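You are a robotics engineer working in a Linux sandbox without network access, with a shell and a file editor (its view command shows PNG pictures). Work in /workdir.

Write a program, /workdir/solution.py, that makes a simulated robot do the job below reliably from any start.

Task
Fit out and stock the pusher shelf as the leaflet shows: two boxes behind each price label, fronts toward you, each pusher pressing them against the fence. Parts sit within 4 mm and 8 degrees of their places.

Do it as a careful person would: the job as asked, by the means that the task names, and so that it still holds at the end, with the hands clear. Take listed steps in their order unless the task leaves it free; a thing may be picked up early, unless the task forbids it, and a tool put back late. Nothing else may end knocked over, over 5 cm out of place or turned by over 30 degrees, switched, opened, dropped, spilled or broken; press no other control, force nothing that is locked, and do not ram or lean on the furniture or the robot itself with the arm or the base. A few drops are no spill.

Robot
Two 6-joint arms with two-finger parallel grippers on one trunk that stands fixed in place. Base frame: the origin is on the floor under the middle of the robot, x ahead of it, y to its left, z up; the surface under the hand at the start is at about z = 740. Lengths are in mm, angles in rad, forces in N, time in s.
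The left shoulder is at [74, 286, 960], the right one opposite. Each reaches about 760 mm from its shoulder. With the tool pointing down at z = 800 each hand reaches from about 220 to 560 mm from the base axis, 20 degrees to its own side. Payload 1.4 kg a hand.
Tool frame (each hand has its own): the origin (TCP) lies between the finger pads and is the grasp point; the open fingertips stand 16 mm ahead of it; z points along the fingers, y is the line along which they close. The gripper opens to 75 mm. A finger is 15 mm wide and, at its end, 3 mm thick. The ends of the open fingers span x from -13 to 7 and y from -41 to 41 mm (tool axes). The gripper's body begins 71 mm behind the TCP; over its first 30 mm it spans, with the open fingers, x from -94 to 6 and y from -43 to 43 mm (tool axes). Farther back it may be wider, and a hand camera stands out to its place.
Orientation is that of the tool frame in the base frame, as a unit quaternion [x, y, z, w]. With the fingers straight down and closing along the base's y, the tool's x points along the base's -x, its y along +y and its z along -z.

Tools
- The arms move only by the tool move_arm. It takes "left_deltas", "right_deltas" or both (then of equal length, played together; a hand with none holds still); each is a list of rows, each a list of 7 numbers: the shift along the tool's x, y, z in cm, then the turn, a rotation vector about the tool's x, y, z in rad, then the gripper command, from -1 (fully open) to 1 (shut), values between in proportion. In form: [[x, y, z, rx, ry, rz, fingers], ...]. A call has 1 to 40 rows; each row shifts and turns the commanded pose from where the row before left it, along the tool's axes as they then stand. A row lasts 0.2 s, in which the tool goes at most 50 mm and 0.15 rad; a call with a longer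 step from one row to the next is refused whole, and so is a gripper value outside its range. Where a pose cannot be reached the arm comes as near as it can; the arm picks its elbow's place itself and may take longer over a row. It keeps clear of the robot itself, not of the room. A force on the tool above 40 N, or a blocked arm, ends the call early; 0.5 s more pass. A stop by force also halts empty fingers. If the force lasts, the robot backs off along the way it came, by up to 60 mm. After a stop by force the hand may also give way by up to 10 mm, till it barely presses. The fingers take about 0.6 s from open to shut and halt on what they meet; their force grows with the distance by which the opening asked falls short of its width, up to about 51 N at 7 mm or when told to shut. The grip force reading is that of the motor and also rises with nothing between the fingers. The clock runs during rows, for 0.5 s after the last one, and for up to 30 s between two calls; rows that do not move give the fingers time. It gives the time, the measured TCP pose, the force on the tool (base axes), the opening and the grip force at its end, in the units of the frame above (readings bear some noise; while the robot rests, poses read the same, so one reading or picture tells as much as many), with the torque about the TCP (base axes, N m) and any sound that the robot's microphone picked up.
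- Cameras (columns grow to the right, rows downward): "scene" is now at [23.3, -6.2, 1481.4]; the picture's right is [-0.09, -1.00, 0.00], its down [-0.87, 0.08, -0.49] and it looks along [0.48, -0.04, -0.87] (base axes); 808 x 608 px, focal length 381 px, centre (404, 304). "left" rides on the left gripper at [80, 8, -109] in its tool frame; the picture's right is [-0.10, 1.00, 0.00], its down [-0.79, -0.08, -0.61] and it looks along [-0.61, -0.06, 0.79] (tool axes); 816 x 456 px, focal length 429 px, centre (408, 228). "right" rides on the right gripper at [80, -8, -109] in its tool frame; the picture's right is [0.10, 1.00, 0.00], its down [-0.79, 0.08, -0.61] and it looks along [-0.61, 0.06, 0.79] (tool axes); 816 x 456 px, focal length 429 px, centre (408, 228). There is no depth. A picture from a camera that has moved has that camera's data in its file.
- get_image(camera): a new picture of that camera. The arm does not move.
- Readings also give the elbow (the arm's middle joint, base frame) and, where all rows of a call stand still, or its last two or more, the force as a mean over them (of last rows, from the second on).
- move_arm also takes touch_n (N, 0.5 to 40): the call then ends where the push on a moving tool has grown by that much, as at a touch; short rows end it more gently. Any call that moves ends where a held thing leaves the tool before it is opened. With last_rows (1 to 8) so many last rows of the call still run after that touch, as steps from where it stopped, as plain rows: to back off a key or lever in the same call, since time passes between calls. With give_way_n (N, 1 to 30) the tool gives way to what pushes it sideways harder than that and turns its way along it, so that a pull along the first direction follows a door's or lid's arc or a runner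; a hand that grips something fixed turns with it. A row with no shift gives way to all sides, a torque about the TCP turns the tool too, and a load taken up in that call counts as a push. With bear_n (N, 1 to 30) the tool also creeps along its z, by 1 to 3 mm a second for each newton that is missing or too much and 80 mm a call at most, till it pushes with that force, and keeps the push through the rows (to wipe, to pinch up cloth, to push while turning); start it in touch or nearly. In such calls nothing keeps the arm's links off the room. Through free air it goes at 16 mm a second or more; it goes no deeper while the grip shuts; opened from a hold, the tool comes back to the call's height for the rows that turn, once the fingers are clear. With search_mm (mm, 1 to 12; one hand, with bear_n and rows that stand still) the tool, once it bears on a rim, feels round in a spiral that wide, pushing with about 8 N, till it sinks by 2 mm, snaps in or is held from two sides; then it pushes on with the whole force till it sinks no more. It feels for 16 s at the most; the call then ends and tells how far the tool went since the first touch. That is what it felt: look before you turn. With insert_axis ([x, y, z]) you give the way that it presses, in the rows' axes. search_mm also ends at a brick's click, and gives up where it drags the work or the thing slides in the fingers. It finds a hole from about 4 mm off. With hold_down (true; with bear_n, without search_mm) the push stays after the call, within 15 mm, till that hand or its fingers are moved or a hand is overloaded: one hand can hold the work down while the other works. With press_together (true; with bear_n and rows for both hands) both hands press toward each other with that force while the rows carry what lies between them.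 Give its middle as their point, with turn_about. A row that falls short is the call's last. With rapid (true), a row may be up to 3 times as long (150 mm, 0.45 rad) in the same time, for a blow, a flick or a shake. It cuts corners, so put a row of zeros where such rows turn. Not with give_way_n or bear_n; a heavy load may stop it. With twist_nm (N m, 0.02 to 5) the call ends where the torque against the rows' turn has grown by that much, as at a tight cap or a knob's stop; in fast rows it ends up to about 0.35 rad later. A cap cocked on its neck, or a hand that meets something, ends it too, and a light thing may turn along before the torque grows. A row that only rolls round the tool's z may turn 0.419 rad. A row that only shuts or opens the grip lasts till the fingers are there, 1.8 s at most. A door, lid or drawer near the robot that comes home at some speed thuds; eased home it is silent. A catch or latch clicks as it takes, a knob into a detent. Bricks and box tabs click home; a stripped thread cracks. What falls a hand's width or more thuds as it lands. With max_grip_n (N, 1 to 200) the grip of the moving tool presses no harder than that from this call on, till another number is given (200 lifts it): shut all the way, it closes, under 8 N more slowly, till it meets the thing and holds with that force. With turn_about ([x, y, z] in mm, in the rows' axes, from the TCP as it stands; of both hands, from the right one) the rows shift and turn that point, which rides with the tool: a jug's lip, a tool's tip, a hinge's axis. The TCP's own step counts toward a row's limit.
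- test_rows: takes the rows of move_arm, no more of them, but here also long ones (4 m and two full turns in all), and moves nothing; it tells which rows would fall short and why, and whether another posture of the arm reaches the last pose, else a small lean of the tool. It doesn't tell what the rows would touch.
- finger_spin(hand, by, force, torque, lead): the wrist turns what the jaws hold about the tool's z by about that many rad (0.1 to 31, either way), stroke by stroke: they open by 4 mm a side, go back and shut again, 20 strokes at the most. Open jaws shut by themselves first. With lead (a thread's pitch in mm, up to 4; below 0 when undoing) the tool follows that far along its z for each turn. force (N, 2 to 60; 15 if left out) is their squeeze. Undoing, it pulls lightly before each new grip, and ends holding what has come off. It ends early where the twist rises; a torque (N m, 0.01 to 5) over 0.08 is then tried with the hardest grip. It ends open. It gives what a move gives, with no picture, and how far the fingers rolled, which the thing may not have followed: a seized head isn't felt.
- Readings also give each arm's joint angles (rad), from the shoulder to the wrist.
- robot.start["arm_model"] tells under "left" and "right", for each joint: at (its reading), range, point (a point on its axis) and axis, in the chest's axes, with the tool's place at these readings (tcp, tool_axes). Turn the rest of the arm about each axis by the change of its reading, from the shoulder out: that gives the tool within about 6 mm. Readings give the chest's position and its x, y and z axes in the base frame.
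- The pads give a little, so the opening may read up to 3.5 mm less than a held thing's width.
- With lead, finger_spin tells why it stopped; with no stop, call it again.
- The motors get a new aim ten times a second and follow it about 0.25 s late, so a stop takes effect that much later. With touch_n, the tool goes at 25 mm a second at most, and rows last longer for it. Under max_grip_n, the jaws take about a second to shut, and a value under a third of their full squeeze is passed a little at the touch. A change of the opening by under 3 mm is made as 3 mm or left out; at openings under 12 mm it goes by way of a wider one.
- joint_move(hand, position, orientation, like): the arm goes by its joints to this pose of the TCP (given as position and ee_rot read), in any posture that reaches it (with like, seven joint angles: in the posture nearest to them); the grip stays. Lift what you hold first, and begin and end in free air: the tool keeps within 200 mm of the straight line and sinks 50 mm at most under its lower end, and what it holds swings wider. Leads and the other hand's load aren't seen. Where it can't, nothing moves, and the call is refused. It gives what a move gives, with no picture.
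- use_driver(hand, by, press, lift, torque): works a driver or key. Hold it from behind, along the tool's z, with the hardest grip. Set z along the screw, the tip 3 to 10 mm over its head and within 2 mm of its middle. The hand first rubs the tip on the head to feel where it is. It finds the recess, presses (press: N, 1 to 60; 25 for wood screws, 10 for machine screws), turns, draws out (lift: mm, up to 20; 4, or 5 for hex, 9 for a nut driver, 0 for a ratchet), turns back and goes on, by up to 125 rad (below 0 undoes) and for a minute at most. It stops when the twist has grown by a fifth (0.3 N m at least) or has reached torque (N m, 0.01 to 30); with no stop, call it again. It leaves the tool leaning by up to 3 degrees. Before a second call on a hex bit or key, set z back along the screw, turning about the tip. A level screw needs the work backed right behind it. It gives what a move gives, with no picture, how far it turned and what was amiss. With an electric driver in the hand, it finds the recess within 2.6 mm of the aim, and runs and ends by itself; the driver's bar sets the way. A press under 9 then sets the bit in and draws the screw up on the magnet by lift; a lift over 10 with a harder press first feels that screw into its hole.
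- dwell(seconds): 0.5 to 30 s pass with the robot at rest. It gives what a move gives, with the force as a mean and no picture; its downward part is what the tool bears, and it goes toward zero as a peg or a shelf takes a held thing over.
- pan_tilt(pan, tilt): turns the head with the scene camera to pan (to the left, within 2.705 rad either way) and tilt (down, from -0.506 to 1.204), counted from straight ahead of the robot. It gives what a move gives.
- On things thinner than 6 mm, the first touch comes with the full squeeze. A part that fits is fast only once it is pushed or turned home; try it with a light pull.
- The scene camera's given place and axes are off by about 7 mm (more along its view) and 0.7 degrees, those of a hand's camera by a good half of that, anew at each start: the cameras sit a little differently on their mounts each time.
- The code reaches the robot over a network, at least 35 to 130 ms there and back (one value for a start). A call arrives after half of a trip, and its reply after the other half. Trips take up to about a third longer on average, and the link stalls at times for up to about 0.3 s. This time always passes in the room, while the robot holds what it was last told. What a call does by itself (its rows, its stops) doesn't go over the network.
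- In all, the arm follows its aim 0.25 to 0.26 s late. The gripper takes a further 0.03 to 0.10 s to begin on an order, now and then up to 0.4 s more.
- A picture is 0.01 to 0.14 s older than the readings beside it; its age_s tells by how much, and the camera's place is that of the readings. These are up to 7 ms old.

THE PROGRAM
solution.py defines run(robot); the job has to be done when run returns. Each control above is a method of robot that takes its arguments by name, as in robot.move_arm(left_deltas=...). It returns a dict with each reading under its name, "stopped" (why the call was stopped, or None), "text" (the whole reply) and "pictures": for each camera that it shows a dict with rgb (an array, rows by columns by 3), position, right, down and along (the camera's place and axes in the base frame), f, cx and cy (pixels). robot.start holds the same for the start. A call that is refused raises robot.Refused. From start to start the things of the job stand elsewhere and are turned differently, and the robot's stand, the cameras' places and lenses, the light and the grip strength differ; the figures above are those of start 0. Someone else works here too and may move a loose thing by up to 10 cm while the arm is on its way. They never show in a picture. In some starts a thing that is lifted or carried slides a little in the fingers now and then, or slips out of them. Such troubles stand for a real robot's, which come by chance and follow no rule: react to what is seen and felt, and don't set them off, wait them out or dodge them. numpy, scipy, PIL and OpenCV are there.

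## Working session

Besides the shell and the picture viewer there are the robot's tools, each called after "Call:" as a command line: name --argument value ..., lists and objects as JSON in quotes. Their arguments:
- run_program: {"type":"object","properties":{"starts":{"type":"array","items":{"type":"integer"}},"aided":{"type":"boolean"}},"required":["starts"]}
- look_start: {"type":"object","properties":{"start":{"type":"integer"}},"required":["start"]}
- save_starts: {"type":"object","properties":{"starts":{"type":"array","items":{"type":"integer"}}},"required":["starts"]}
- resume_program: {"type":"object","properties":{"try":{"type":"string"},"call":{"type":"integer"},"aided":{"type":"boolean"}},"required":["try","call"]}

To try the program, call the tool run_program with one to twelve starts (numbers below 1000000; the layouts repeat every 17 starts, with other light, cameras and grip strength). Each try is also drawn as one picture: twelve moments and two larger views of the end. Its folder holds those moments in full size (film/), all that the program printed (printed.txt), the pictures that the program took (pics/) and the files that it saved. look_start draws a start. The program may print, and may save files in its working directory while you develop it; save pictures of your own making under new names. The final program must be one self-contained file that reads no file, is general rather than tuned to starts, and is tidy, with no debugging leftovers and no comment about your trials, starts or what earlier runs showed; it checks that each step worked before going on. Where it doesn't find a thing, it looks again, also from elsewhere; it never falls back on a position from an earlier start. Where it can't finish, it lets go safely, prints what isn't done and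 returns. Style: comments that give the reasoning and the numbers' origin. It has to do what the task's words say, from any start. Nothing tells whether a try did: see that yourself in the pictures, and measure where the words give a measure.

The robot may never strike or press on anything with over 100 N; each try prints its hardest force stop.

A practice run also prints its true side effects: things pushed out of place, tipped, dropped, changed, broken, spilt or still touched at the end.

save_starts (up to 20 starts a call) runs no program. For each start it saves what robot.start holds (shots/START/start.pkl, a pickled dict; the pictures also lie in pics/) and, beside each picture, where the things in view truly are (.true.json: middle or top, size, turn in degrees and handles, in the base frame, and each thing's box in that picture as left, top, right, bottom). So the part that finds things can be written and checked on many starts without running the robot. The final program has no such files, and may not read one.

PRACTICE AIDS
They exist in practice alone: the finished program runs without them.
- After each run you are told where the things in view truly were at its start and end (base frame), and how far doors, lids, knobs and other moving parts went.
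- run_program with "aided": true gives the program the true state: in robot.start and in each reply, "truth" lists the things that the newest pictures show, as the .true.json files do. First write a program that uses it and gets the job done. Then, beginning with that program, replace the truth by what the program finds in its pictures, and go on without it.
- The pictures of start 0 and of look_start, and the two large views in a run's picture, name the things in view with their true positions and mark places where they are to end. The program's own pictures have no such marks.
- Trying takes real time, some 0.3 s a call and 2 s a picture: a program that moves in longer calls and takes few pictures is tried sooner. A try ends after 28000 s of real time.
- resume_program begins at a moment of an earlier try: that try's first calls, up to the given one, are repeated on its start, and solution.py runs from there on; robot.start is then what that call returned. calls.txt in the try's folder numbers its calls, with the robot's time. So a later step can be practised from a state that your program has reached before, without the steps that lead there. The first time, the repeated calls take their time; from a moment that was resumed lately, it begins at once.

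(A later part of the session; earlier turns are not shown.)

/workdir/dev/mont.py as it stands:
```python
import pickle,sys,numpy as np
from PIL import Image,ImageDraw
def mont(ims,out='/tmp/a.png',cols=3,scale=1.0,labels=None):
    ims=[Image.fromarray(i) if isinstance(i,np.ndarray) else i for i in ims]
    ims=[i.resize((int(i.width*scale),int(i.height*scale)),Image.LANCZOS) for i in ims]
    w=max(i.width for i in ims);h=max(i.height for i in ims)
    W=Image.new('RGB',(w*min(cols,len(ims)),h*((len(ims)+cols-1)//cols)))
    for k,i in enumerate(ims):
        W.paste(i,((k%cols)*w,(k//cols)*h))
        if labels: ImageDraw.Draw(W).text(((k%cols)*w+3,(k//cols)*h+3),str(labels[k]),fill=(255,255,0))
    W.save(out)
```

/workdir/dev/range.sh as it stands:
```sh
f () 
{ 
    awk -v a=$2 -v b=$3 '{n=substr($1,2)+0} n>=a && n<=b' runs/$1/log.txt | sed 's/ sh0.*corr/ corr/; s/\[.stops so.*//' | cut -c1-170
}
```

```bash
cd /workdir; cat src/c_vision.py; cat dev/log.py dev/dbg.py
```

```text
# ------------------------------------------------------------------ matching edges in pictures

def sample(image, uv):
    """An image's values at an array of pixel places."""
    flat = uv.reshape(-1, 2).astype(np.float32)
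    grid = np.resize(flat, (len(flat) // 1024 + 1, 1024, 2))    # remap limits its map's sides
    found = cv2.remap(image, grid, None, cv2.INTER_CUBIC, borderMode=cv2.BORDER_REPLICATE)
    return found.reshape(-1, image.shape[2])[:len(flat)].reshape(uv.shape[:-1] + image.shape[2:])


class View:
    """A picture, its camera's pose T with covariance C, and a mask of what the robot hides."""

    def __init__(self, picture):
        self.rgb = picture["rgb"]
        self.image = cv2.GaussianBlur(self.rgb.astype(np.float32), (0, 0), 0.6)
        self.f, self.centre = picture["f"], np.array([picture["cx"], picture["cy"]]) - 0.5
        u, _, v = np.linalg.svd(np.array([picture[k] for k in ("right", "down", "along")]).T)
        self.given = pose(picture["position"], u @ v)
        self.T, self.C = self.given, spread(6, 0.6)
        self.size = np.array(self.rgb.shape[1::-1])
        self.hidden = np.zeros(self.rgb.shape[:2], bool)

    def halved(self):
        half = copy.copy(self)
        half.image = cv2.resize(self.image, None, fx=0.5, fy=0.5, interpolation=cv2.INTER_AREA)
        half.f, half.centre, half.size = self.f / 2, self.centre / 2 - 0.25, self.size // 2
        half.hidden = self.hidden[::2, ::2].copy()
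        return half

    def pixels(self, points):
        P = put(inv(self.T), points)
        return self.centre + self.f * P[..., :2] / np.maximum(P[..., 2:], 1)

    def rays(self, uv):
        return np.c_[(uv - self.centre) / self.f, np.ones(len(uv))] @ self.T[:3, :3].T

    def on_level(self, uv, z):
        rays = self.rays(uv)
        return self.T[:3, 3] + rays * ((z - self.T[2, 3]) / np.minimum(rays[:, 2:], -1e-3))

    def shows(self, uv):
        ok = (uv > 4).all(-1) & (uv < self.size - 5).all(-1)
        ok[ok] = ~self.hidden[uv[ok][:, 1].astype(int), uv[ok][:, 0].astype(int)]
        return ok

    def cover(self, solids, margin=0):
        """Mask of the pixels that convex solids (corners in base axes) cover."""
        mask = np.zeros(self.hidden.shape, np.uint8)
        for corners in solids:
            P = put(inv(self.T), corners)
            front, back = P[P[:, 2] >= 8], P[P[:, 2] < 8]
            if len(front):
                share = (front[:, None, 2:] - 8) / (front[:, None, 2:] - back[:, 2:])
                P = np.vstack([front, (front[:, None] + share * (back - front[:, None])).reshape(-1, 3)])
                uv = self.centre + self.f * P[:, :2] / P[:, 2:]
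                cv2.fillConvexPoly(mask, cv2.convexHull(uv.round().astype(np.int32)), 1)
        return cv2.dilate(mask, np.ones((2 * margin + 1,) * 2)) > 0

    def cast(self, uv, things):
        """Depth, surface normal and surface number of what each pixel shows."""
        rays = self.rays(uv)
        depth, normal, surface = np.full(len(uv), 1e5), np.zeros((len(uv), 3)), np.full(len(uv), -1)
        for k, thing in enumerate(things):
            R = thing.T[:3, :3]
            d, face = thing.shape.hit((self.T[:3, 3] - thing.T[:3, 3]) @ R, rays @ R)
            m = d < depth
            depth[m], normal[m] = d[m], thing.shape.planes[face[m], :3] @ R.T
            surface[m] = 2 * k + thing.shape.tint[face[m]]
        return depth, normal, surface

    def edges(self, thing, things, gap=6):
        """Points on the visible edges of a thing: edge number, place in the thing's axes,
        pixel, and the edge's normal in the picture (pointing outward on the outline)."""
        A, B = (thing.shape.corners[thing.shape.edges[:, k]] for k in (0, 1))
        M = inv(self.T) @ thing.T
        scale = self.f / np.maximum(put(M, (A + B) / 2)[:, 2], 100)
        count = np.clip(np.linalg.norm(B - A, axis=1) * scale / gap + 0.5, 0, 200).astype(int)
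        edge = np.repeat(np.arange(len(count)), count)
        share = (np.arange(len(edge)) - np.repeat(np.cumsum(count) - count, count) + 0.5) / count[edge]
        X = A[edge] + (B - A)[edge] * share[:, None]
        P, along = put(M, X), (B - A)[edge] @ M[:3, :3].T
        z = np.maximum(P[:, 2:], 1)
        uv = self.centre + self.f * P[:, :2] / z
        tangent = along[:, :2] - P[:, :2] / z * along[:, 2:]
        length = np.linalg.norm(tangent, axis=1, keepdims=True) + 1e-9
        n = tangent[:, ::-1] * [-1, 1] / length
        ok = (z[:, 0] > 30) & self.shows(uv) & ((length * self.f / z)[:, 0] > 4)
        edge, X, z, uv, n = edge[ok], X[ok], z[ok, 0], uv[ok], n[ok]
        # An edge shows where the rays just beside it meet different surfaces, one of them at it.
        (d1, n1, s1), (d2, n2, s2) = (self.cast(uv + k * n, things) for k in (-0.03, 0.03))
        ok = np.abs(np.minimum(d1, d2) - z) < 0.6 + 0.002 * z
        ok &= (s1 != s2) | ((n1 * n2).sum(1) < 0.95) | (np.abs(d1 - d2) > 4)
        n = n * np.where(d1 > d2, -1, 1)[:, None]
        twins = np.unique(np.c_[uv[ok] / 2, 2 * n[ok] ** 2].round(), axis=0, return_index=True)[1]
        ok = np.nonzero(ok)[0][np.sort(twins)]
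        return edge[ok], X[ok], uv[ok], n[ok], np.abs(d1 - d2)[ok] > 1e4

    def steps(self, uv, n, reach):
        """Brightness steps along each normal: their offsets, and strengths from 0 to 1."""
        k = np.arange(-reach - 1.5, reach + 1.6, 0.5)
        line = uv[:, None] + k[:, None] * n[:, None]
        beside = (n[:, ::-1] * [1, -1])[:, None]
        profile = sum(sample(self.image, line + a * beside) for a in (-3, -1.5, 0, 1.5, 3)) / 5
        # The root evens out light and shade; a change of hue counts more than one of brightness.
        root = 22 * np.sqrt(np.maximum(profile, 1))
        change = root[:, 2:] - root[:, :-2]
        slope = np.hypot(change.mean(2), 2.5 * change.std(2))
        a, b, c = slope[:, :-2], slope[:, 1:-1], slope[:, 2:]
        peak = (b > a) & (b >= c) & (b > 2)         # grain alone gives steps of about 1
        offset = k[2:-2] + 0.25 * peak * (a - c) / np.minimum(a - 2 * b + c, -1e-6)
        return offset, peak * b / (b + 5)

    def edge_field(self, blur):
        """Per pixel, the doubled direction of the brightness slope, saturating with its size."""
        root = np.sqrt(np.maximum(self.image, 0))
        gx, gy = (cv2.Sobel(root, cv2.CV_32F, *order) / 8 for order in ((1, 0), (0, 1)))
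        xx, yy, xy = ((a * b).mean(2) for a, b in ((gx, gx), (gy, gy), (gx, gy)))
        field = np.dstack([xx - yy, 2 * xy]) / (xx + yy + 0.2 ** 2)[..., None]
        field[self.hidden] = 0
        return cv2.GaussianBlur(field, (0, 0), blur)


def doubled(n):
    return np.stack([n[..., 0] ** 2 - n[..., 1] ** 2, 2 * n[..., 0] * n[..., 1]], -1)


def fit(view, used, things, widths=(4, 2.5, 1.5, 1, 0.7), outline_only=False, expected={}):
    """Move the camera and the loose things among `used`, as far as their covariances allow, until
    their edges lie on the picture's. Each round looks for steps within a narrower width (pixels).
    Updates poses and covariances; returns for each thing how well its edges match (0 to 1) and
    how many points of them show. `expected` holds poses to stay near, if not those to start from."""
    free = [view] + [t for t in used if t.C is not None]
    starts, size = [expected.get(b, b.T) for b in free], 6 * len(free)
    prior = np.zeros((size, size))
    for k, b in enumerate(free):
        prior[6 * k:6 * k + 6, 6 * k:6 * k + 6] = np.linalg.inv(b.C + spread(1e-3, 1e-4))
    for width in widths:
        parts = []
        for k, thing in enumerate(used):
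            edge, X, uv, n, outline = view.edges(thing, things)
            if outline_only:
                edge, X, uv, n = edge[outline], X[outline], uv[outline], n[outline]
            M = inv(view.T) @ thing.T
            P = put(M, X)
            slope = view.f / P[:, 2:] * np.c_[n, -(n * P[:, :2]).sum(1) / P[:, 2]]
            J = np.zeros((len(X), size))
            J[:, :6] = -np.c_[slope, np.cross(P, slope)]
            if thing.C is not None:
                at, own = 6 * free.index(thing), slope @ M[:3, :3]
                J[:, at:at + 6] = np.c_[own, np.cross(X, own)]
            # Points on one edge share their errors, so a long edge counts less than its points.
            trust = 1 / (2 + np.bincount(edge)[edge] / 10)
            parts.append((J, uv, n, trust, 2 * k + thing.shape.lengthwise[edge]))
        J, uv, n, trust, group = (np.concatenate(column) for column in zip(*parts))
        offset, strength = view.steps(uv, n, int(2 * width + 2))
        moved = np.concatenate([untwist(inv(T) @ b.T) for T, b in zip(starts, free)])
        x, each = np.zeros(size), np.arange(len(J))
        for _ in range(5):
            match = strength * np.exp(-0.5 * ((offset - (J @ x)[:, None]) / width) ** 2)
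            best = match.argmax(1)
            weighted = J.T * (match[each, best] * trust / width ** 2)
            H = weighted @ J + prior
            x = np.linalg.solve(H, weighted @ offset[each, best] - prior @ moved)
        for k, b in enumerate(free):
            b.T = b.T @ twist(x[6 * k:6 * k + 6])
    C = np.linalg.inv(H)
    for k, b in enumerate(free):
        b.C = C[6 * k:6 * k + 6, 6 * k:6 * k + 6]
    # A thing that lies off along its length still matches on its long edges, so they and the
    # others are rated apart. A group of very few points takes the rating of all.
    sums, counts = (np.bincount(group, w, 2 * len(used)).reshape(-1, 2) for w in (match[each, best], None))
    mean = sums.sum(1) / np.maximum(counts.sum(1), 1)
    return np.sqrt(((sums + 3 * mean[:, None]) / (counts + 3)).prod(1)), counts.sum(1)


def aim_camera(view, used, things, reach, rolls, tries=5):
    """Fit a camera whose pose is too uncertain for `fit` alone: slide the expected edges over the
    picture by up to `reach` pixels at several rolls, and refine the best few places."""
    found = [view.edges(t, things, 12) for t in used]
    X = np.vstack([put(t.T, f[1]) for t, f in zip(used, found)])
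    direction = doubled(np.vstack([f[3] for f in found]))
    if len(X) < 10:
        return 0.0
    T0, C0, pad = view.T, view.C, reach + 80
    field = np.pad(view.edge_field(2.5), ((pad, pad), (pad, pad), (0, 0)))
    depth, places = np.median(put(inv(T0), X)[:, 2]), []
    for roll in rolls:
        view.T = T0 @ turn(2, roll * DEG)
        at = view.pixels(X).round().astype(int).clip(-70, view.size + 70) + pad
        score = sum(field[v - reach:v + reach + 1:3, u - reach:u + reach + 1:3] @ d
                    for (u, v), d in zip(at, direction)).astype(np.float32)
        for j, i in np.argwhere(score == cv2.dilate(score, np.ones((3, 3)))):
            du, dv = (3 * i - reach) / view.f, (3 * j - reach) / view.f
            # The camera is off both in place and in direction; let each explain a part.
            step = np.r_[-0.3 * depth * du, -0.3 * depth * dv, 0, 0.65 * dv, -0.65 * du, 0]
            places.append((score[j, i], view.T @ twist(step)))
    results = []
    for _, T in sorted(places, key=lambda p: -p[0])[:tries]:
        view.T, view.C = T, C0
        match, counts = fit(view, used, things, (5, 3, 2, 1.2, 0.7))
        results.append((match @ counts / max(counts.sum(), len(X)), view.T))
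    match, view.T = max(results, key=lambda r: r[0])
    view.C = C0
    return match


def locate(view, thing, things, mm, degrees, tries=3):
    """Find a thing near its pose, within so many mm and degrees on the level: score a grid of
    poses, and fit the best few. The camera stays. Returns the match and the number of points."""
    T0, camera = thing.T, (view.T, view.C)
    _, X, _, n, _ = view.edges(thing, things, 8)
    if len(X) < 8:
        return 0.0, 0
    pixel = np.median(put(inv(view.T) @ T0, X)[:, 2]) / view.f
    step = max(2 * pixel, mm / 9)
    shifts = np.arange(-mm, mm + 0.1, step)
    angles = np.linspace(-degrees, degrees, 2 * int(degrees * DEG * thing.shape.high[0] / step) + 3) * DEG
    grid = np.meshgrid(shifts, shifts, angles, indexing="ij")
    poses = pose(T0[:3, 3]) @ standing(*grid, 0) @ pose(R=T0[:3, :3])
    uv = view.pixels(put_all(poses, X))
    u, v = np.moveaxis(uv.round().astype(int).clip(0, view.size - 1), -1, 0)
    score = (view.edge_field(0.6 * step / pixel)[v, u] * doubled(n)).sum(-1).mean(-1)
    score -= 0.02 * (grid[0] ** 2 + grid[1] ** 2) / mm ** 2
    peaks = np.flatnonzero(score == maximum_filter(score, 3))
    results = []
    for k in peaks[np.argsort(-score.flat[peaks])[:tries]]:
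        thing.T, thing.C = poses.reshape(-1, 4, 4)[k], spread((mm / 2, mm / 2, 0), (0, 0, degrees / 2))
        view.T, view.C = camera
        match, counts = fit(view, [thing], things, (2.5, 1.5, 1, 0.7), expected={thing: T0})
        results.append((match[0] * min(1, counts[0] * 6 / (len(X) * 8)), counts[0], thing.T))
    view.T, view.C = camera
    match, count, thing.T = max(results, key=lambda r: r[0])
    return match, count


class Likeness:
    """How a thing looks in the fingers as it is taken, to follow it if it slides. It is seen almost
    edge on and printed lines run close to its edges, which would mislead a fit of its shape.
    All poses are in the tool's axes."""

    BLURS = (4, 2, 0.8)
    FREEDOM = np.array([10, 0.5, 10, 0.5 * DEG, 10 * DEG, 0.5 * DEG])     # the pads leave it three ways to go

    def __init__(self, view, seat, shape, grip, opening):
        self.view, self.grip = view, grip
        view.T = seat
        view.hidden = view.cover(hand_solids(opening)[6:8], 4)
        grown = [put(grip, solid + 0.7 * np.sign(solid - solid.mean(0))) for solid in shape.solids]
        uv = 2.0 * np.random.default_rng(0).permutation(np.indices(view.size // 2).T.reshape(-1, 2))
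        depth, _, surface = view.cast(uv, [Thing("held", pose(), shape=Shape(s)) for s in (grown, finger_solids(opening))])
        on = np.flatnonzero((surface == 0) & view.shows(uv))[:3000]
        self.points = seat[:3, 3] + view.rays(uv[on]) * depth[on, None]
        self.fields = self.fields_of(view)

    def fields_of(self, view):
        view.hidden = self.view.hidden
        return [view.edge_field(blur) for blur in self.BLURS]

    def seen(self, field, slides, count=None):
        """For each slide, the field at the thing's points, as one vector of unit length."""
        values = sample(field, self.view.pixels(put_all(slides, self.points[:count]))).reshape(len(slides), -1)
        return values / (np.linalg.norm(values, axis=1, keepdims=True) + 1e-6)

    def polish(self, fields, slide):
        """Gauss-Newton steps toward the likest slide near this one. Returns its likeness and it."""
        u, nudges, pull = untwist(slide) / self.FREEDOM, np.tile([0.02, 0.2], 3), 0.06 ** 2
        for old, new in zip(self.fields[1:], fields[1:]):
            wanted = self.seen(old, pose()[None])[0]
            for _ in range(6):
                trials = u + np.vstack([np.zeros(6), np.diag(nudges), -np.diag(nudges)])
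                values = self.seen(new, np.array([twist(v * self.FREEDOM) for v in trials]))
                J = (values[1:7] - values[7:]) / (2 * nudges[:, None])
                u = u + np.linalg.solve(J @ J.T + pull * np.eye(6), 1.3 * J @ (wanted - values[0]) - pull * u)
        return values[0] @ wanted - pull / 2 * u @ u, twist(u * self.FREEDOM)

    def follow(self, view):
        """How alike the thing looks in a later picture (0 to 1), and its pose there."""
        fields, grid = self.fields_of(copy.copy(view)), np.mgrid[-12:13:2, -8:21:2, -44:45:2]
        slides = (shift(grid[0], 0, grid[1]) @ turn(1, grid[2] * DEG)).reshape(-1, 4, 4)
        score = self.seen(fields[0], slides, 400) @ self.seen(self.fields[0], pose()[None], 400)[0]
        score = score.reshape(grid.shape[1:]) - 0.001 * np.linalg.norm(grid, axis=0)
        peaks = np.flatnonzero(score == maximum_filter(score, 3))
        starts = [pose(), *slides[peaks[np.argsort(-score.flat[peaks])[:2]]]]
        likeness, slide = max((self.polish(fields, start) for start in starts), key=lambda r: r[0])
        return likeness, twist(untwist(slide) * [1, 0, 1, 0, 1, 0]) @ self.grip

# ---- logging for practice runs
LOG = open("log.txt", "w", buffering=1)
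LOOKS = open("looks.pkl", "wb")
def note(*a):
    if a[0] == "   bias": SPY.bias_pic = SPY.pics
    if a[0] == "   found" and a[2] > 0.5: return
    print(f"[{SPY.calls} {SPY.clock:.0f}]", *[np.round(x, 2) if isinstance(x, (float, np.ndarray)) else x for x in a], file=LOG)

class Spy:
    """Counts calls and keeps the last truth."""
    def __init__(s, robot):
        s.robot, s.start, s.Refused = robot, robot.start, robot.Refused
        s.pics = s.bias_pic = 0
        s.calls, s.clock, s.truth, s.frame = 0, 0, robot.start.get("truth"), None
    def __getattr__(s, name):
        def call(**k):
            r = getattr(s.robot, name)(**k)
            s.calls += 1; s.clock = r.get("clock", s.clock)
            if name == "get_image": s.truth = r.get("truth"); s.pics += 1
            said = [l for l in r["text"].split("\n") if l and not l.startswith(("left_", "right_", "chest", "head", "clock", "left joints", "right joints", "stops so far"))]
            if name != "get_image" and (said or r["stopped"]): note("   SAID", r["stopped"], said)
            return r
        return call

def true_of(thing, beyond=0):
    c = [t for t in SPY.truth or [] if KINDS.get(t["name"]) == thing.kind]
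    if not c: return None
    T = SPY.frame @ thing.T
    mid = put(T, (thing.shape.low + thing.shape.high) / 2)
    t = min(c, key=lambda t: np.linalg.norm(np.array(t["centre"]) - mid))
    yaw = t["yaw"] + (90 if thing.kind == "divider" else 0) - yaw_of(T) / DEG
    yaw = (yaw + 180) % 360 - 180 if thing.kind in PRINTED and thing.inspected else (yaw + 90) % 180 - 90
    tilt = np.degrees(np.arccos(min(1, T[2, 2]))); d = (np.array(t['centre']) - mid) @ T[:3, :3]
    if max(np.abs(d).max(), abs(yaw)) < beyond: return None
    return f"true-est {d.round(1)} dyaw {yaw:.1f} tilt {t['tilt']} (est {tilt:.0f})"

def keep(view, world, flip):
    Image.fromarray(overlay(view, world.things, k=1, flip=flip)).save(f"o{SPY.calls:04d}.jpg", quality=88)

_sight = Worker.sight
def sight(self, arm, wanted=None, reach=9):
    x0 = arm.T
    w = self.world; before = [(t.kind, t.T, t.home, t.inspected) for t in w.things]; state = {k: v for k, v in arm.__dict__.items() if k not in ("robot", "held", "mishaps", "likeness")}
    view = _sight(self, arm, wanted, reach)
    pickle.dump(dict(call=SPY.calls, pic=SPY.pics, before=before, after=[t.T for t in w.things], arm=state, T=view.T, C=view.C, truth=SPY.truth, frame=SPY.frame, reach=reach, bias_pic=SPY.bias_pic,
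                     wanted=w.things.index(wanted) if wanted else None, held=w.things.index(arm.held) if arm.held else None), LOOKS); LOOKS.flush()
    t = wanted or arm.held
    note("  look", arm.name[0], " ".join(f"{k.kind[:2]}{m:.2f}/{c}" for k, (m, c) in view.found.items() if c > 15), "corr", tw(inv(x0) @ arm.T), true_of(t) if t else "", f"w={arm.opening}")
    keep(view, self.world, True)
    return view
Worker.sight = sight

_survey = Job.survey
def survey(self):
    view = _survey(self)
    w = self.world
    if SPY.truth:
        if SPY.frame is None:
            # rigid map from my world frame to the true one, from the parts
            A = np.array([t.T[:2, 3] for t in w.parts]); tr = true_things(SPY.truth)
            B = np.array([min((u for u in tr if u.kind == t.kind), key=lambda u: np.linalg.norm(u.T[:2, 3] - t.T[:2, 3])).T[:2, 3] for t in w.parts])
            a, b = A - A.mean(0), B - B.mean(0); yaw = np.arctan2((a[:, 0] * b[:, 1] - a[:, 1] * b[:, 0]).sum(), (a * b).sum())
            S = shift(*B.mean(0)) @ turn(2, yaw) @ shift(*-A.mean(0)) @ w.shelf.T
            S = standing(round((S[0, 3] - 6) / 50) * 50 + 6, round(S[1, 3] / 50) * 50, 0)
            SPY.frame = S @ inv(w.shelf.T); note("shelf", show(w.shelf.T), show(S))
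        for t in SPY.truth:
            if t.get("tilt", 0) > 3 and t["name"] != "leaflet": note("TILTED", t)
        for t in w.parts:
            s = true_of(t, 4)
            if s: note("  OFF", t.kind, t.home, s)
    note("survey: pushers", [round(w.travel(k), 1) for k in LANES], "missing", w.missing())
    keep(view, w, False)
    return view
Job.survey = survey

_run = run
def run(robot):
    global SPY
    SPY = Spy(robot); t0 = time.time()
    try:
        _run(SPY)
    finally:
        print("real", round(time.time() - t0), "cpu", round(time.process_time()), "calls", SPY.calls)

_work_note = note
def dump(job, name):
    w = job.world
    d = dict(arms=[{k: v for k, v in a.__dict__.items() if k not in ("robot", "held", "mishaps", "likeness")} for a in job.arms],
             shelf=w.shelf.T, leaflet=w.leaflet.T, pushers={k: p.T for k, p in w.pushers.items()}, ground=w.ground,
             parts=[(t.kind, t.T, t.home, t.inspected) for t in w.parts], frame=SPY.frame)
    pickle.dump(d, open(name, "wb"))
_survey2 = Job.survey
def survey2(self):
    view = _survey2(self)
    dump(self, f"s{SPY.calls:04d}.pkl")
    return view
Job.survey = survey2


# ================================================================== development aids
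import pickle, time
from PIL import Image
np.set_printoptions(precision=2, suppress=True, linewidth=200)
KINDS = {"shelf divider": "divider", "front fence": "fence", "price strip": "strip", "rose soap box": "rose",
         "tea soap box": "tea", "plaster box": "plaster"}

def overlay(view, used, things=None, k=2, flip=False, hidden=False):
    rgb = view.rgb.copy()
    if hidden:
        rgb[view.hidden] //= 2
    im = cv2.resize(rgb, None, fx=k, fy=k, interpolation=cv2.INTER_CUBIC)
    for t in used:
        uv = view.edges(t, things or used, 4)[2]
        for u, v in uv:
            cv2.circle(im, (int(round(((u + .5) * k - .5) * 16)), int(round(((v + .5) * k - .5) * 16))), 10, (255, 0, 0), -1, cv2.LINE_AA, 4)
    return im[::-1, ::-1].copy() if flip else im

def true_things(truth):
    out = []
    for t in truth:
        if t["name"] in KINDS:
            kind = KINDS[t["name"]]
            yaw = (t["yaw"] + (90 if kind == "divider" else 0)) * DEG
            out.append(Thing(kind, standing(*t["centre"][:2], yaw, t["foot_top_z"][0])))
    return out

def true_shelf(truth):
    for t in truth:
        for name, y in zip(("left pusher", "middle pusher", "right pusher"), (100, -26, -126)):
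            if t["name"] == name:
                return standing(t["centre"][0] - t["now"], t["centre"][1] - y, 0)

def show(T):
    return np.r_[T[:3, 3], Rotation.from_matrix(T[:3, :3]).as_euler("xyz", degrees=True)].round(1)

def tw(T):
    v = untwist(T)
    return np.r_[v[:3], v[3:] / DEG].round(2)


def true_leaflet(truth, shelf):
    for t in truth:
        if t["name"] == "leaflet":
            return Thing("leaflet", standing(*t["centre"][:2], t["yaw"] * DEG))
    return Thing("leaflet", shelf.T @ standing(315, 0, -np.pi / 2, 0))
```

```bash
cd /workdir; ls runs/022_start54 | grep -v '^o[0-9]' | grep -v '^s[0-9]' | head -20; grep -n "STEP\|leg\|: the\|: no\|Trouble" runs/022_start54/log.txt | cut -c1-150 | head -90
```

```text
calls.txt
film
film.png
log.txt
looks.pkl
pics
printed.txt
solution.py
36:[95 204] STEP divider 1
37:[95 204] leg right divider [ 377.2 -492.8  740.     0.    -0.  -171.1] [  0.   0.  49. 180.  50.  -0.] 0 goal [535.8 101.5 750.   -0.    0.  179.3]
53:[134 260] STEP divider 2
54:[134 260] leg right divider [ 546.2 -308.1  740.     0.    -0.  -175.8] [ 25.  -0.  49. 180.  20.  -0.] 0 goal [534.3 -24.5 750.   -0.    0.  179.3
68:[173 320] STEP divider 3
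69:[173 320] leg right divider [ 411.8 -404.9  740.     0.    -0.  -176.6] [  0.   0.  49. 180.  20.  -0.] 0 goal [ 532.8 -150.5  750.    -0.     0.  
84:[211 377] STEP divider 4
85:[211 377] leg right divider [ 365.9 -327.8  740.    -0.     0.    -8.2] [  0.   0.  49. 180.  10. 180.] 0 goal [ 531.9 -224.5  750.     0.    -0.  
101:[250 431] STEP fence
102:[250 431] leg right fence [355.3 -17.7 740.   -0.    0.  -89.4] [-60.   0.  44. 180.   0.  -0.] 0 goal [440.7 -60.4 750.   -0.   -0.   89.3]
113:[287 489] STEP fence
114:[287 489] leg left fence [353.8 -18.8 740.    0.   -0.  -89.8] [-70.   0.  44. 180.   0. 180.] 0 goal [440.7 -60.4 750.    0.    0.  -90.7]
129:[327 544] leg right fence [440.6 -61.8 756.2   0.5  -2.  -90.7] [-10.   0.  44. 180.   0.  -0.] 0 goal [440.7 -60.4 750.    0.    0.  -90.7]
145:[366 600] STEP price strip
146:[366 600] leg right strip [274.1 153.8 740.    0.   -0.   89. ] [-30.   0.  30. 180.  20. 180.] 0 relay [ 375.8 -273.3  740.     0.     0.    90. 
158:[400 647] STEP price strip
159:[400 647] leg right strip [ 377.9 -273.9  740.    -0.    -0.    89.4] [-15.   0.  30. 180.  10.  -0.] 0 goal [418.7 -60.2 750.    0.    0.  -90.7]
176:[444 708] STEP lock the rose pusher
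183:[462 738] STEP lock the tea pusher
190:[479 768] STEP lock the plaster pusher
198:[496 797] STEP front plaster box
199:[496 797] leg left plaster [421.7 412.9 740.    0.    0.  -75.7] [  0.   0.  74. 180.   0.  -0.] 0 relay [ 309.8    6.7  740.     0.     0.  -157.
210:[529 845] STEP front plaster box
211:[529 845] leg right plaster [ 309.6    5.9  740.     0.     0.  -157.9] [  0.   0.  74. 180.   0.  -0.] 0 goal [ 464.  -186.7  762.     0.     0. 
232:[576 907] STEP front rose box
233:[576 907] leg left rose [531.1 208.2 740.    0.    0.  -96. ] [  0.   0.  66. 180.   0. 180.] 0 goal [467.7  39.3 762.    0.    0.  -90.7]
254:[621 965] STEP front tea box
255:[621 965] leg left tea [ 425.7  231.5  740.    -0.    -0.  -115.1] [-15.   0.  66. 180.  20. 180.] 0 goal [473.2 -86.8 763.8   5.    0.  -90.7]
275:[668 1030]    SAID stopped in row 2 (left hand): the arm was blocked (hand on something outside); the commanded pose is now the measured one ['sto
287:[690 1066] STEP front tea box
288:[690 1066] leg left tea [419.3 201.7 740.    0.    0.  -89.8] [  0.   0.  66. 180.  30. 180.] 0 goal [466.2 -86.7 762.    0.    0.  -90.7]
313:[736 1129] STEP back plaster box
314:[736 1129] leg left plaster [538.7 336.2 740.    0.    0.   20.3] [  0.   0.  74. 180.  10. 180.] 0 relay [309.8 -33.3 740.    0.    0.  -45. ]
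327:[767 1172] STEP back plaster box
328:[767 1172] leg right plaster [309.3 -32.8 740.    0.   -0.  -44.9] [  0.   0.  74. 180. -10. 180.] 0 goal [ 522.6 -187.4  762.     0.     0.   -90
359:[821 1240] STEP back rose box
360:[821 1240] leg left rose [336.2 233.1 740.    0.    0.  -95. ] [  0.   0.  66. 180. -20.  -0.] 0 goal [541.1  38.4 762.    0.    0.  -90.7]
373:[858 1287]    SAID stopped in row 10 (left hand): the arm was blocked; the commanded pose is now the measured one ['stopped in row 10 (left hand):
385:[883 1316] STEP back rose box
386:[883 1316] leg left rose [334.5 232.3 740.    0.    0.  -94.7] [-15.   0.  66. 180. -10.  -0.] 0 goal [533.1  38.5 762.    0.    0.  -90.7]
399:[921 1360]    SAID stopped in row 5 (left hand): the arm was blocked; the commanded pose is now the measured one ['stopped in row 5 (left hand): t
412:[946 1389] STEP back rose box
413:[946 1389] leg left rose [332.6 233.8 740.    0.    0.  -95. ] [-15.   0.  66. 180. -30.  -0.] 0 goal [544.4  38.3 762.    0.    0.  -90.7]
441:[1012 1473] STEP back rose box
442:[1012 1473] leg left rose [331.6 230.7 740.    0.   -0.  -94.9] [-15.   0.  66. 180. -20.  -0.] 0 goal [539.1  38.4 762.    0.    0.  -90.7]
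457:[1052 1521]    SAID stopped in row 10 (left hand): the arm was blocked; the commanded pose is now the measured one ['stopped in row 10 (left hand)
459:[1058 1529]    SAID stopped in row 5 (left hand): the held thing left the tool; the commanded pose is now the measured one ['stopped in row 5 (lef
470:[1071 1545] STEP back rose box
471:[1071 1545] leg left rose [464.  231.5 740.    0.   -0.   82.5] [  0.   0.  66. 180. -10.  -0.] 0 goal [540.1  38.4 762.    0.    0.  -90.7]
484:[1097 1581] STEP back rose box
485:[1097 1581] leg left rose [464.7 231.4 740.    0.   -0.   82.6] [-42.   0.  66. 180.   0.  -0.] 0 goal [534.6  38.5 762.    0.    0.  -90.7]
510:[1147 1657] STEP back rose box
511:[1147 1657] leg left rose [525.4 215.  740.    0.   -0.  -97.2] [-30.   0.  66. 180.   0.  -0.] 0 goal [533.3  38.5 762.    0.    0.  -90.7]
529:[1177 1699] STEP back rose box
530:[1177 1699] leg left rose [476.9 237.3 740.    0.   -0.   82.4] [  0.   0.  66. 180.  20. 180.] 0 goal [544.9  38.3 763.8   5.    0.  -90.7]
547:[1204 1741] STEP back rose box
548:[1204 1741] leg left rose [523.9 198.4 740.    0.    0.  -97.2] [-30.   0.  66. 180. -10.  -0.] 0 goal [540.   38.4 762.    0.    0.  -90.7]
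564:[1235 1778] STEP back rose box
565:[1235 1778] leg left rose [464.5 231.4 740.    0.   -0.   82.5] [-15.   0.  66. 180.  20. 180.] 0 goal [547.4  38.3 763.8   5.    0.  -90.7]
```

```bash
cd /workdir; . dev/range.sh; f 022_start54 254 276; echo ....; f 022_start54 359 374;  echo ....; f 022_start54 385 400
```

```text
[254 445]   look r corr [-0.39 -0.11 -0.84  0.01 -0.05 -0.  ] true-est [-0.5  0.5  0. ] dyaw -0.4 tilt 0 (est 0) w=30.0
[257 448]   look r corr [ 0.11 -0.15 -0.41  0.02  0.06 -0.02] true-est [-0.1  0.4  0. ] dyaw -0.4 tilt 0 (est 0) w=30.0
[263 455]    at grip [-0.1  -0.64 -1.21 -0.15 -0.08  0.15] 0.35
[266 457]    bias opening 3.5
[272 463]    slide [-1.72  3.01 -0.4 ] 5.06 0.92
[272 463]   look r corr [-0.    0.08 -0.25  0.02  0.05 -0.01] true-est [-1.9  0.5  0.5] dyaw -0.4 tilt 1 (est 0) w=3.5
....
[363 594]   look r corr [-0.57 -0.34  0.14  0.03 -0.02  0.03]  w=13.5
[363 594]    seating [0.63 0.3  0.31 0.31]
[366 600] survey: pushers [np.float64(0.0), np.float64(0.0), np.float64(0.0)] missing []
[366 600] STEP price strip
[366 600] leg right strip [274.1 153.8 740.    0.   -0.   89. ] [-30.   0.  30. 180.  20. 180.] 0 relay [ 375.8 -273.3  740.     0.     0.    90. ]
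[370 613]   look r st0.79/143 ro0.55/129 ro0.58/41 te0.62/210 pl0.71/64 pl0.64/41 corr [ 0.48  0.46 -0.83  0.04  0.11  0.03] true-est [-0.7 -1.7  0. ] dyaw 0.5 tilt 0 (es
[372 615]    RESTING 1.3
[374 616]   look r corr [-0.34  0.37 -0.31  0.05  0.04  0.  ] true-est [-1.7 -1.9  0. ] dyaw 0.5 tilt 0 (est 0) w=36.5
....
[386 630]    RESTING 0.5
[389 632]    RESTING 0.5
[391 633]    slide [-0.15  0.3  -0.14] 0.65 0.88
[391 633]   look r corr [-0.55 -0.24  0.78 -0.02 -0.13 -0.16] true-est [-1.9 -0.2  1.9] dyaw -0.0 tilt 0 (est 0) w=10.0
[398 646]    RESTING 0.5
[400 647] survey: pushers [np.float64(0.0), np.float64(0.0), np.float64(0.0)] missing []
[400 647] STEP price strip
[400 647] leg right strip [ 377.9 -273.9  740.    -0.    -0.    89.4] [-15.   0.  30. 180.  10.  -0.] 0 goal [418.7 -60.2 750.    0.    0.  -90.7]
```

```bash
cd /workdir; . dev/range.sh; f 022_start54 412 460; cat dev/pics.sh; ls runs/022_start54/ | grep '^o0[23]' | tr '\n' ' '
```

```text
[413 664]    at grip [ 0.17  0.22 -0.12 -0.07  0.07  0.05] 0.49
[416 666]    bias opening 10.2
[421 677]    RESTING 1.3
[423 678]    slide [ 0.12 -0.16 -0.03] 0.25 0.87
[423 678]   look r corr [ 0.49 -0.9  -0.01  0.14  0.02  0.04] true-est [1.6 0.7 0.4] dyaw 0.2 tilt 1 (est 0) w=10.2
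[427 684] peck -5 0.0 [-5.45  2.6  14.9  -5.81  3.57 30.21]
[432 689] peck -5 -1.55 [-3.91 -0.65  5.39 -4.43 -1.39 23.9 ]
[433 690] slid [ 3.65 -1.45  4.59  3.37 -1.84 18.03]
[434 692] down [ 3.61 -2.    4.04  3.58 -2.13 -0.26]
[435 695] pushed [ 3.67 -2.01  1.38  3.67 -1.94 -0.7 ]
[441 703]   look r corr [ 0.01  0.01  0.61 -0.05 -0.08  0.07]  w=15.2
[441 703]    seating [0.74 0.31 0.31 0.29]
[444 708] survey: pushers [np.float64(0.0), np.float64(0.0), np.float64(0.0)] missing []
[444 708] STEP lock the rose pusher
[448 720]   look l corr [-0.25 -0.22 -0.1   0.05 -0.16  0.1 ]  w=0.0
[452 726] shove left [-16.07  -0.88  -4.55] [-10.7   4.2   1.4]
[453 727] shove left [-4.42 -0.53 -4.82] [-13.    5.    1.2]
[454 728] shove left [ 1.02 -0.75 -2.27] [-2.5 -0.7  2.1]
[458 734]    RESTING 0.9
#!/bin/bash
# pics.sh [run dir or ''] glob [cols] [scale]
d=${1:-$(ls -d /workdir/runs/* | tail -1)}
cd $d; python3 -c "
import sys,glob;sys.path.insert(0,'/workdir/dev')
from mont import mont
from PIL import Image
f=sorted(sum((glob.glob(g) for g in '$2'.split()),[]));mont([Image.open(x).convert('RGB') for x in f],cols=${3:-2},scale=${4:-1},labels=f)"
o0207.jpg o0211.jpg o0215.jpg o0218.jpg o0234.jpg o0247.jpg o0250.jpg o0254.jpg o0257.jpg o0272.jpg o0282.jpg o0287.jpg o0293.jpg o0296.jpg o0310.jpg o0327.jpg o0333.jpg o0336.jpg o0348.jpg o0363.jpg o0366.jpg o0370.jpg o0374.jpg o0391.jpg 
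```

```bash
cd /workdir; . dev/range.sh; f 022_start54 640 672; echo ....; f 022_start54 836 862;  echo ....; f 022_start54 905 925
```

```text
[641 998]    RESTING 1.2
[645 1001]    slide [2.11 7.55 7.53] 18.9 0.75
[645 1001]   look l corr [-1.42 -0.48 -0.2   0.06 -0.25  0.04] true-est [-3.1 -2.8  1.8] dyaw 0.8 tilt 9 (est 9) w=41.8
[647 1004]    RESTING 0.5
[649 1005]    slide [ 1.03  6.15 22.24] 23.68 0.5
[649 1005]   look l corr [-0.57 -0.47 -0.45  0.08 -0.01  0.07] true-est [-2.9 -2.7  1.4] dyaw -0.1 tilt 15 (est 15) w=41.8
[654 1012]    slide [ 6.18 10.53 37.59] 31.51 0.38
[654 1012]   look l pu0.74/52 di0.83/55 di0.80/25 st0.90/35 corr [ 0.75  0.63 -0.07 -0.09  0.11 -0.03] true-est [-1.6 -0.4 10.7] dyaw -1.1 tilt 7 (est 15) w=41.8
[659 1017]    slide [-1.08  1.37 30.98] 20.36 0.24
[659 1017]   look l pu0.53/44 di0.75/19 di0.84/34 ro0.65/86 corr [ 0.09 -0.51 -0.44  0.09 -0.01 -0.04] true-est [-4.  -1.9  8.8] dyaw -0.4 tilt 10 (est 9) w=41.8
[659 1017] peck -8 0 [-8.46  3.68 43.56 -7.31  3.78 59.91]
[664 1022]    slide [ 3.26  6.42 42.55] 11.43 0.34
[664 1022]   look l pu0.41/56 pu0.60/47 di0.68/62 di0.80/32 ro0.69/58 corr [-0.17 -0.31 -0.02  0.07 -0.03 -0.02] true-est [ 0.4 -1.1  4.6] dyaw -0.5 tilt 5 (est 7) w=41.8
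[664 1022] levelled [11.33  2.96 47.41 11.82  3.15 36.71]
[668 1030]    SAID stopped in row 2 (left hand): the arm was blocked (hand on something outside); the commanded pose is now the measured one ['stopped in row 2 (left hand
[670 1034]    slide [ 4.2   6.98 43.2 ] 2.03 0.34
[670 1034]   look l pu0.62/52 pu0.44/40 di0.30/49 di0.80/20 ro0.24/42 corr [-0.29  0.02 -0.31 -0.06 -0.04  0.1 ] true-est [-1.5  3.3  7.3] dyaw 0.0 tilt 14 (est 8) w=41.8
[670 1034] down [-14.13  30.87  34.62 -13.82  30.86  43.14]
....
[836 1258]    bias opening 41.8
[842 1265]    slide [ 0.   -0.01 -0.01] 0.02 0.96
[842 1265]   look l corr [ 0.03 -0.41  0.24  0.01  0.06  0.03] true-est [-0.5  0.3  1.8] dyaw 0.3 tilt 1 (est 1) w=41.8
[847 1270]    slide [ 0.01 -0.03 -0.05] 0.1 0.95
[847 1270]   look l corr [ 0.02 -0.17  0.12 -0.01  0.01 -0.05] true-est [-1.3 -0.1  2.3] dyaw 0.1 tilt 8 (est 8) w=41.8
[847 1270] peck -8 0 [-7.99  0.25 41.01 -6.82  0.08 57.57]
[852 1276]    slide [ 0.01 -0.02 -0.04] 0.09 0.95
[852 1276]   look l corr [-0.3  -0.22  0.27  0.03  0.04  0.  ] true-est [-0.9  0.3  2.1] dyaw 0.2 tilt 0 (est 0) w=41.8
[852 1276] levelled [ 2.85 -0.16 39.54  2.86 -0.49 40.25]
[858 1287]    SAID stopped in row 10 (left hand): the arm was blocked; the commanded pose is now the measured one ['stopped in row 10 (left hand): the arm was blocked; th
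[862 1292]    RESTING 0.5
....
[905 1340]    slide [ 0.1  -0.12  0.06] 0.26 0.94
[905 1340]   look l corr [ 0.19 -0.61  0.31  0.04  0.11  0.04] true-est [-1.9 -0.7  2.2] dyaw -0.1 tilt 0 (est 1) w=41.8
[910 1346]    slide [ 0.1  -0.08  0.11] 0.33 0.94
[910 1346]   look l corr [-0.46 -0.3   0.28 -0.    0.02  0.01] true-est [-2.2  0.1  1.8] dyaw -0.1 tilt 8 (est 8) w=41.8
[910 1346] peck -8 0 [-7.64  0.61 41.85 -6.52  0.87 58.05]
[915 1351]    slide [ 0.11 -0.07  0.13] 0.35 0.94
[915 1351]   look l corr [ 0.01  0.   -0.04  0.02  0.04  0.02] true-est [-1.7  0.1  1.9] dyaw -0.2 tilt 1 (est 0) w=41.8
[915 1351] levelled [ 2.2   0.57 39.96  2.2   1.02 40.17]
[921 1360]    SAID stopped in row 5 (left hand): the arm was blocked; the commanded pose is now the measured one ['stopped in row 5 (left hand): the arm was blocked; the 
[925 1366]    RESTING 0.5
```

```bash
cd /workdir; . dev/range.sh; f 022_start54 962 1000; echo ....; f 022_start54 1030 1071;  ls runs/022_start54/ | grep '^o\(06[4-7]\|08[4-6]\|09\|10[0-7]\)' | tr '\n' ' '
```

```text
[964 1412]    RESTING 0.6
[968 1415]    slide [-0. -0.  0.] 0.01 0.96
[968 1415]   look l corr [-0.21 -0.28  0.19  0.02  0.02  0.03] true-est [-0.8  0.1  2.5] dyaw 0.3 tilt 1 (est 1) w=41.8
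[973 1421]    slide [ 0.02 -0.06 -0.07] 0.14 0.96
[973 1421]   look l corr [-0.36 -0.41 -0.08  0.02  0.03 -0.06] true-est [-2.2  0.1  2.8] dyaw 0.0 tilt 8 (est 8) w=41.8
[973 1421] peck -8 0 [-7.51 -0.61 39.14 -6.35 -0.57 55.59]
[978 1426]    slide [-0.03  0.02 -0.06] 0.14 0.96
[978 1426]   look l corr [ 0.35  0.14  0.15 -0.01  0.02  0.  ] true-est [-0.2 -0.2  1.8] dyaw 0.1 tilt 0 (est 0) w=41.8
[978 1426] levelled [ 3.03  0.91 39.93  3.03  1.06 40.38]
[985 1437]    slide [ 1.17 -0.71 -6.19] 9.48 0.94
[985 1437]   look l corr [0. 0. 0. 0. 0. 0.] true-est [ 0.1  5.3 17.7] dyaw -0.2 tilt 1 (est 3) w=42.2
[985 1437] down [ 3.39 15.65 22.62  3.46 13.26 25.76]
[992 1450]    slide [-4.3  -3.07 23.19] 46.99 0.91
[992 1450]   look l corr [ 0.17  0.02  0.09 -0.04  0.03 -0.11] true-est [-1.2 -0.2  1.1] dyaw -0.6 tilt 29 (est 29) w=41.8
[994 1453]    RESTING 0.7
[998 1456]    slide [-4.33 -3.01 23.18] 0.09 0.88
[998 1456]   look l  corr [0. 0. 0. 0. 0. 0.] true-est [-0.8  0.3  0.3] dyaw 0.4 tilt 1 (est 0) w=41.8
....
[1031 1497]    RESTING 1.3
[1032 1498]    RESTING 0.9
[1036 1501]    slide [-0.03  0.06  0.02] 0.08 0.95
[1036 1501]   look l corr [-0.5  -0.87 -0.24  0.02  0.02 -0.05] true-est [-3.8 -0.1  1.2] dyaw 0.1 tilt 1 (est 0) w=41.8
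[1041 1506]    slide [ 0.04 -0.04  0.07] 0.17 0.95
[1041 1506]   look l corr [-0.28 -0.19  0.06  0.02  0.03 -0.01] true-est [-3.5 -0.6  2.4] dyaw 0.2 tilt 8 (est 8) w=41.8
[1041 1506] peck -8 0 [-9.29 -0.56 40.11 -8.08 -0.2  56.95]
[1046 1511]    slide [-0.02  0.04  0.03] 0.07 0.95
[1046 1511]   look l corr [0.45 0.19 0.06 0.01 0.08 0.07] true-est [-1.1 -1.3  1.7] dyaw 0.1 tilt 0 (est 0) w=41.8
[1046 1511] levelled [ 4.28  0.21 40.54  4.28  0.43 39.98]
[1052 1521]    SAID stopped in row 10 (left hand): the arm was blocked; the commanded pose is now the measured one ['stopped in row 10 (left hand): the arm was blocked; t
[1056 1526]    RESTING 0.5
[1058 1529]    SAID stopped in row 5 (left hand): the held thing left the tool; the commanded pose is now the measured one ['stopped in row 5 (left hand): the held thing 
[1063 1536]    RESTING 0.5
[1065 1536]    found rose 0.4 False
[1065 1536] TILTED {'name': 'rose soap box', 'centre': [497.0, 232.0, 761.0], 'size': [118.0, 42.0, 82.0], 'yaw': -97.0, 'tilt': 90, 'foot_top_z': [740.0, 782.0]}
[1065 1536] TILTED {'name': 'rose soap box', 'centre': [508.0, 47.0, 783.0], 'size': [118.0, 42.0, 82.0], 'yaw': -90.0, 'tilt': 90, 'foot_top_z': [762.0, 804.0]}
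[1065 1536]   OFF plaster front plaster box true-est [-2.3  8.4  0.8] dyaw -4.9 tilt 0 (est 2)
[1065 1536]   OFF rose front rose box true-est [  1.4  41.  -15.3] dyaw 0.2 tilt 90 (est 6)
[1065 1536]   OFF rose None true-est [-12.4  12.4 -20. ] dyaw -0.5 tilt 90 (est 0)
[1065 1536] survey: pushers [np.float64(134.5), np.float64(134.5), np.float64(134.5)] missing []
[1068 1542]   look l corr [-0.31  0.24 -0.06 -0.12 -0.11  0.01] true-est [-14.  20. -20.] dyaw -0.4 tilt 90 (est 0) w=20.0
[1071 1545]   look l corr [ 0.16 -0.37  0.24 -0.    0.03  0.04] true-est [  5.3  41.3 -20. ] dyaw -0.2 tilt 90 (est 0) w=20.0
[1071 1545] STEP back rose box
[1071 1545] leg left rose [464.  231.5 740.    0.   -0.   82.5] [  0.   0.  66. 180. -10.  -0.] 0 goal [540.1  38.4 762.    0.    0.  -90.7]
o0645.jpg o0649.jpg o0654.jpg o0659.jpg o0664.jpg o0670.jpg o0678.jpg o0842.jpg o0847.jpg o0852.jpg o0867.jpg o0905.jpg o0910.jpg o0915.jpg o0930.jpg o0933.jpg o0942.jpg o0946.jpg o0950.jpg o0953.jpg o0968.jpg o0973.jpg o0978.jpg o0985.jpg o0992.jpg o0998.jpg o1009.jpg o1012.jpg o1016.jpg o1019.jpg o1036.jpg o1041.jpg o1046.jpg o1065.jpg o1068.jpg o1071.jpg o1075.jpg o1078.jpg 
```

```bash
cd /workdir; cat dev/looks.py | head -60; sed -n '850,860p' runs/022_start54/calls.txt | cut -c1-220; grep -h "SAID" runs/022_start54/log.txt | cut -c1-420 | head -8
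```

```text
exec(open('/workdir/dev/data.py').read())
def records(run):
    """Logged looks of a run, each with its picture's path."""
    pics=sorted(glob.glob(run+'/pics/*.png'),key=lambda p:int(p.split('/')[-1].split('_')[0]))[3:]; out=[]
    with open(run+'/looks.pkl','rb') as f:
        while True:
            try: r=pickle.load(f)
            except Exception: break
            r['path']=pics[r['pic']-1]; r['bias_path']=pics[r['bias_pic']-1]; r['run']=run; out.append(r)
    return out
def restore(r,after=False):
    n=int(r['run'].split('start')[1]); rep=Replay(n%17); rep.pic=picture(r['path'])
    arm=Arm(rep,r['arm']['name']); arm.__dict__.update(r['arm'])
    ts=[]
    for (kind,T,home,ins),A in zip(r['before'],r['after']):
        t=Thing(kind,A if after else T); t.home,t.inspected=home,ins; ts.append(t)
    w=World.__new__(World); w.shelf,w.leaflet=ts[:2]; w.pushers=dict(zip(LANES,ts[2:5])); w.parts=ts[5:]
    arm.held=ts[r['held']] if r['held'] else None
    return rep,arm,w,(ts[r['wanted']] if r['wanted'] else None)
def true_pose(r,thing):
    """Offset of the truth from a thing's pose, in its axes, and yaw error"""
    c=[t for t in r['truth'] or [] if KINDS.get(t['name'])==thing.kind]
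    if not c: return None
    T=r['frame']@thing.T; mid=put(T,(thing.shape.low+thing.shape.high)/2)
    t=min(c,key=lambda t:np.linalg.norm(np.array(t['centre'])-mid))
    yaw=t['yaw']+(90 if thing.kind=='divider' else 0)-yaw_of(T)/DEG
    return (np.array(t['centre'])-mid)@T[:3,:3],(yaw+90)%180-90,t['tilt']
850 1274.7 s move_arm
851 1275.8 s move_arm
852 1275.9 s get_image
853 1278.5 s move_arm
854 1280.3 s move_arm
855 1282.0 s move_arm
856 1283.0 s move_arm
857 1283.9 s move_arm
858 1286.6 s move_arm
859 1287.3 s move_arm
860 1288.3 s move_arm
[51 124]    SAID None ['right hand out of reach, approached as far as the arm can: row 30 (row 30: joint 4 at its end (1 is at the shoulder); short by 5.0 mm and 0.07 rad)']
[668 1030]    SAID stopped in row 2 (left hand): the arm was blocked (hand on something outside); the commanded pose is now the measured one ['stopped in row 2 (left hand): the arm was blocked (hand on something outside); the commanded pose is now the measured one']
[858 1287]    SAID stopped in row 10 (left hand): the arm was blocked; the commanded pose is now the measured one ['stopped in row 10 (left hand): the arm was blocked; the commanded pose is now the measured one']
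[921 1360]    SAID stopped in row 5 (left hand): the arm was blocked; the commanded pose is now the measured one ['stopped in row 5 (left hand): the arm was blocked; the commanded pose is now the measured one']
[1052 1521]    SAID stopped in row 10 (left hand): the arm was blocked; the commanded pose is now the measured one ['stopped in row 10 (left hand): the arm was blocked; the commanded pose is now the measured one']
[1058 1529]    SAID stopped in row 5 (left hand): the held thing left the tool; the commanded pose is now the measured one ['stopped in row 5 (left hand): the held thing left the tool; the commanded pose is now the measured one']
```

```bash
cd /workdir; dev/pics.sh runs/022_start54 'o0852.jpg o0978.jpg o0985.jpg o1065.jpg' 2 0.9
```

```text
(no output)
```

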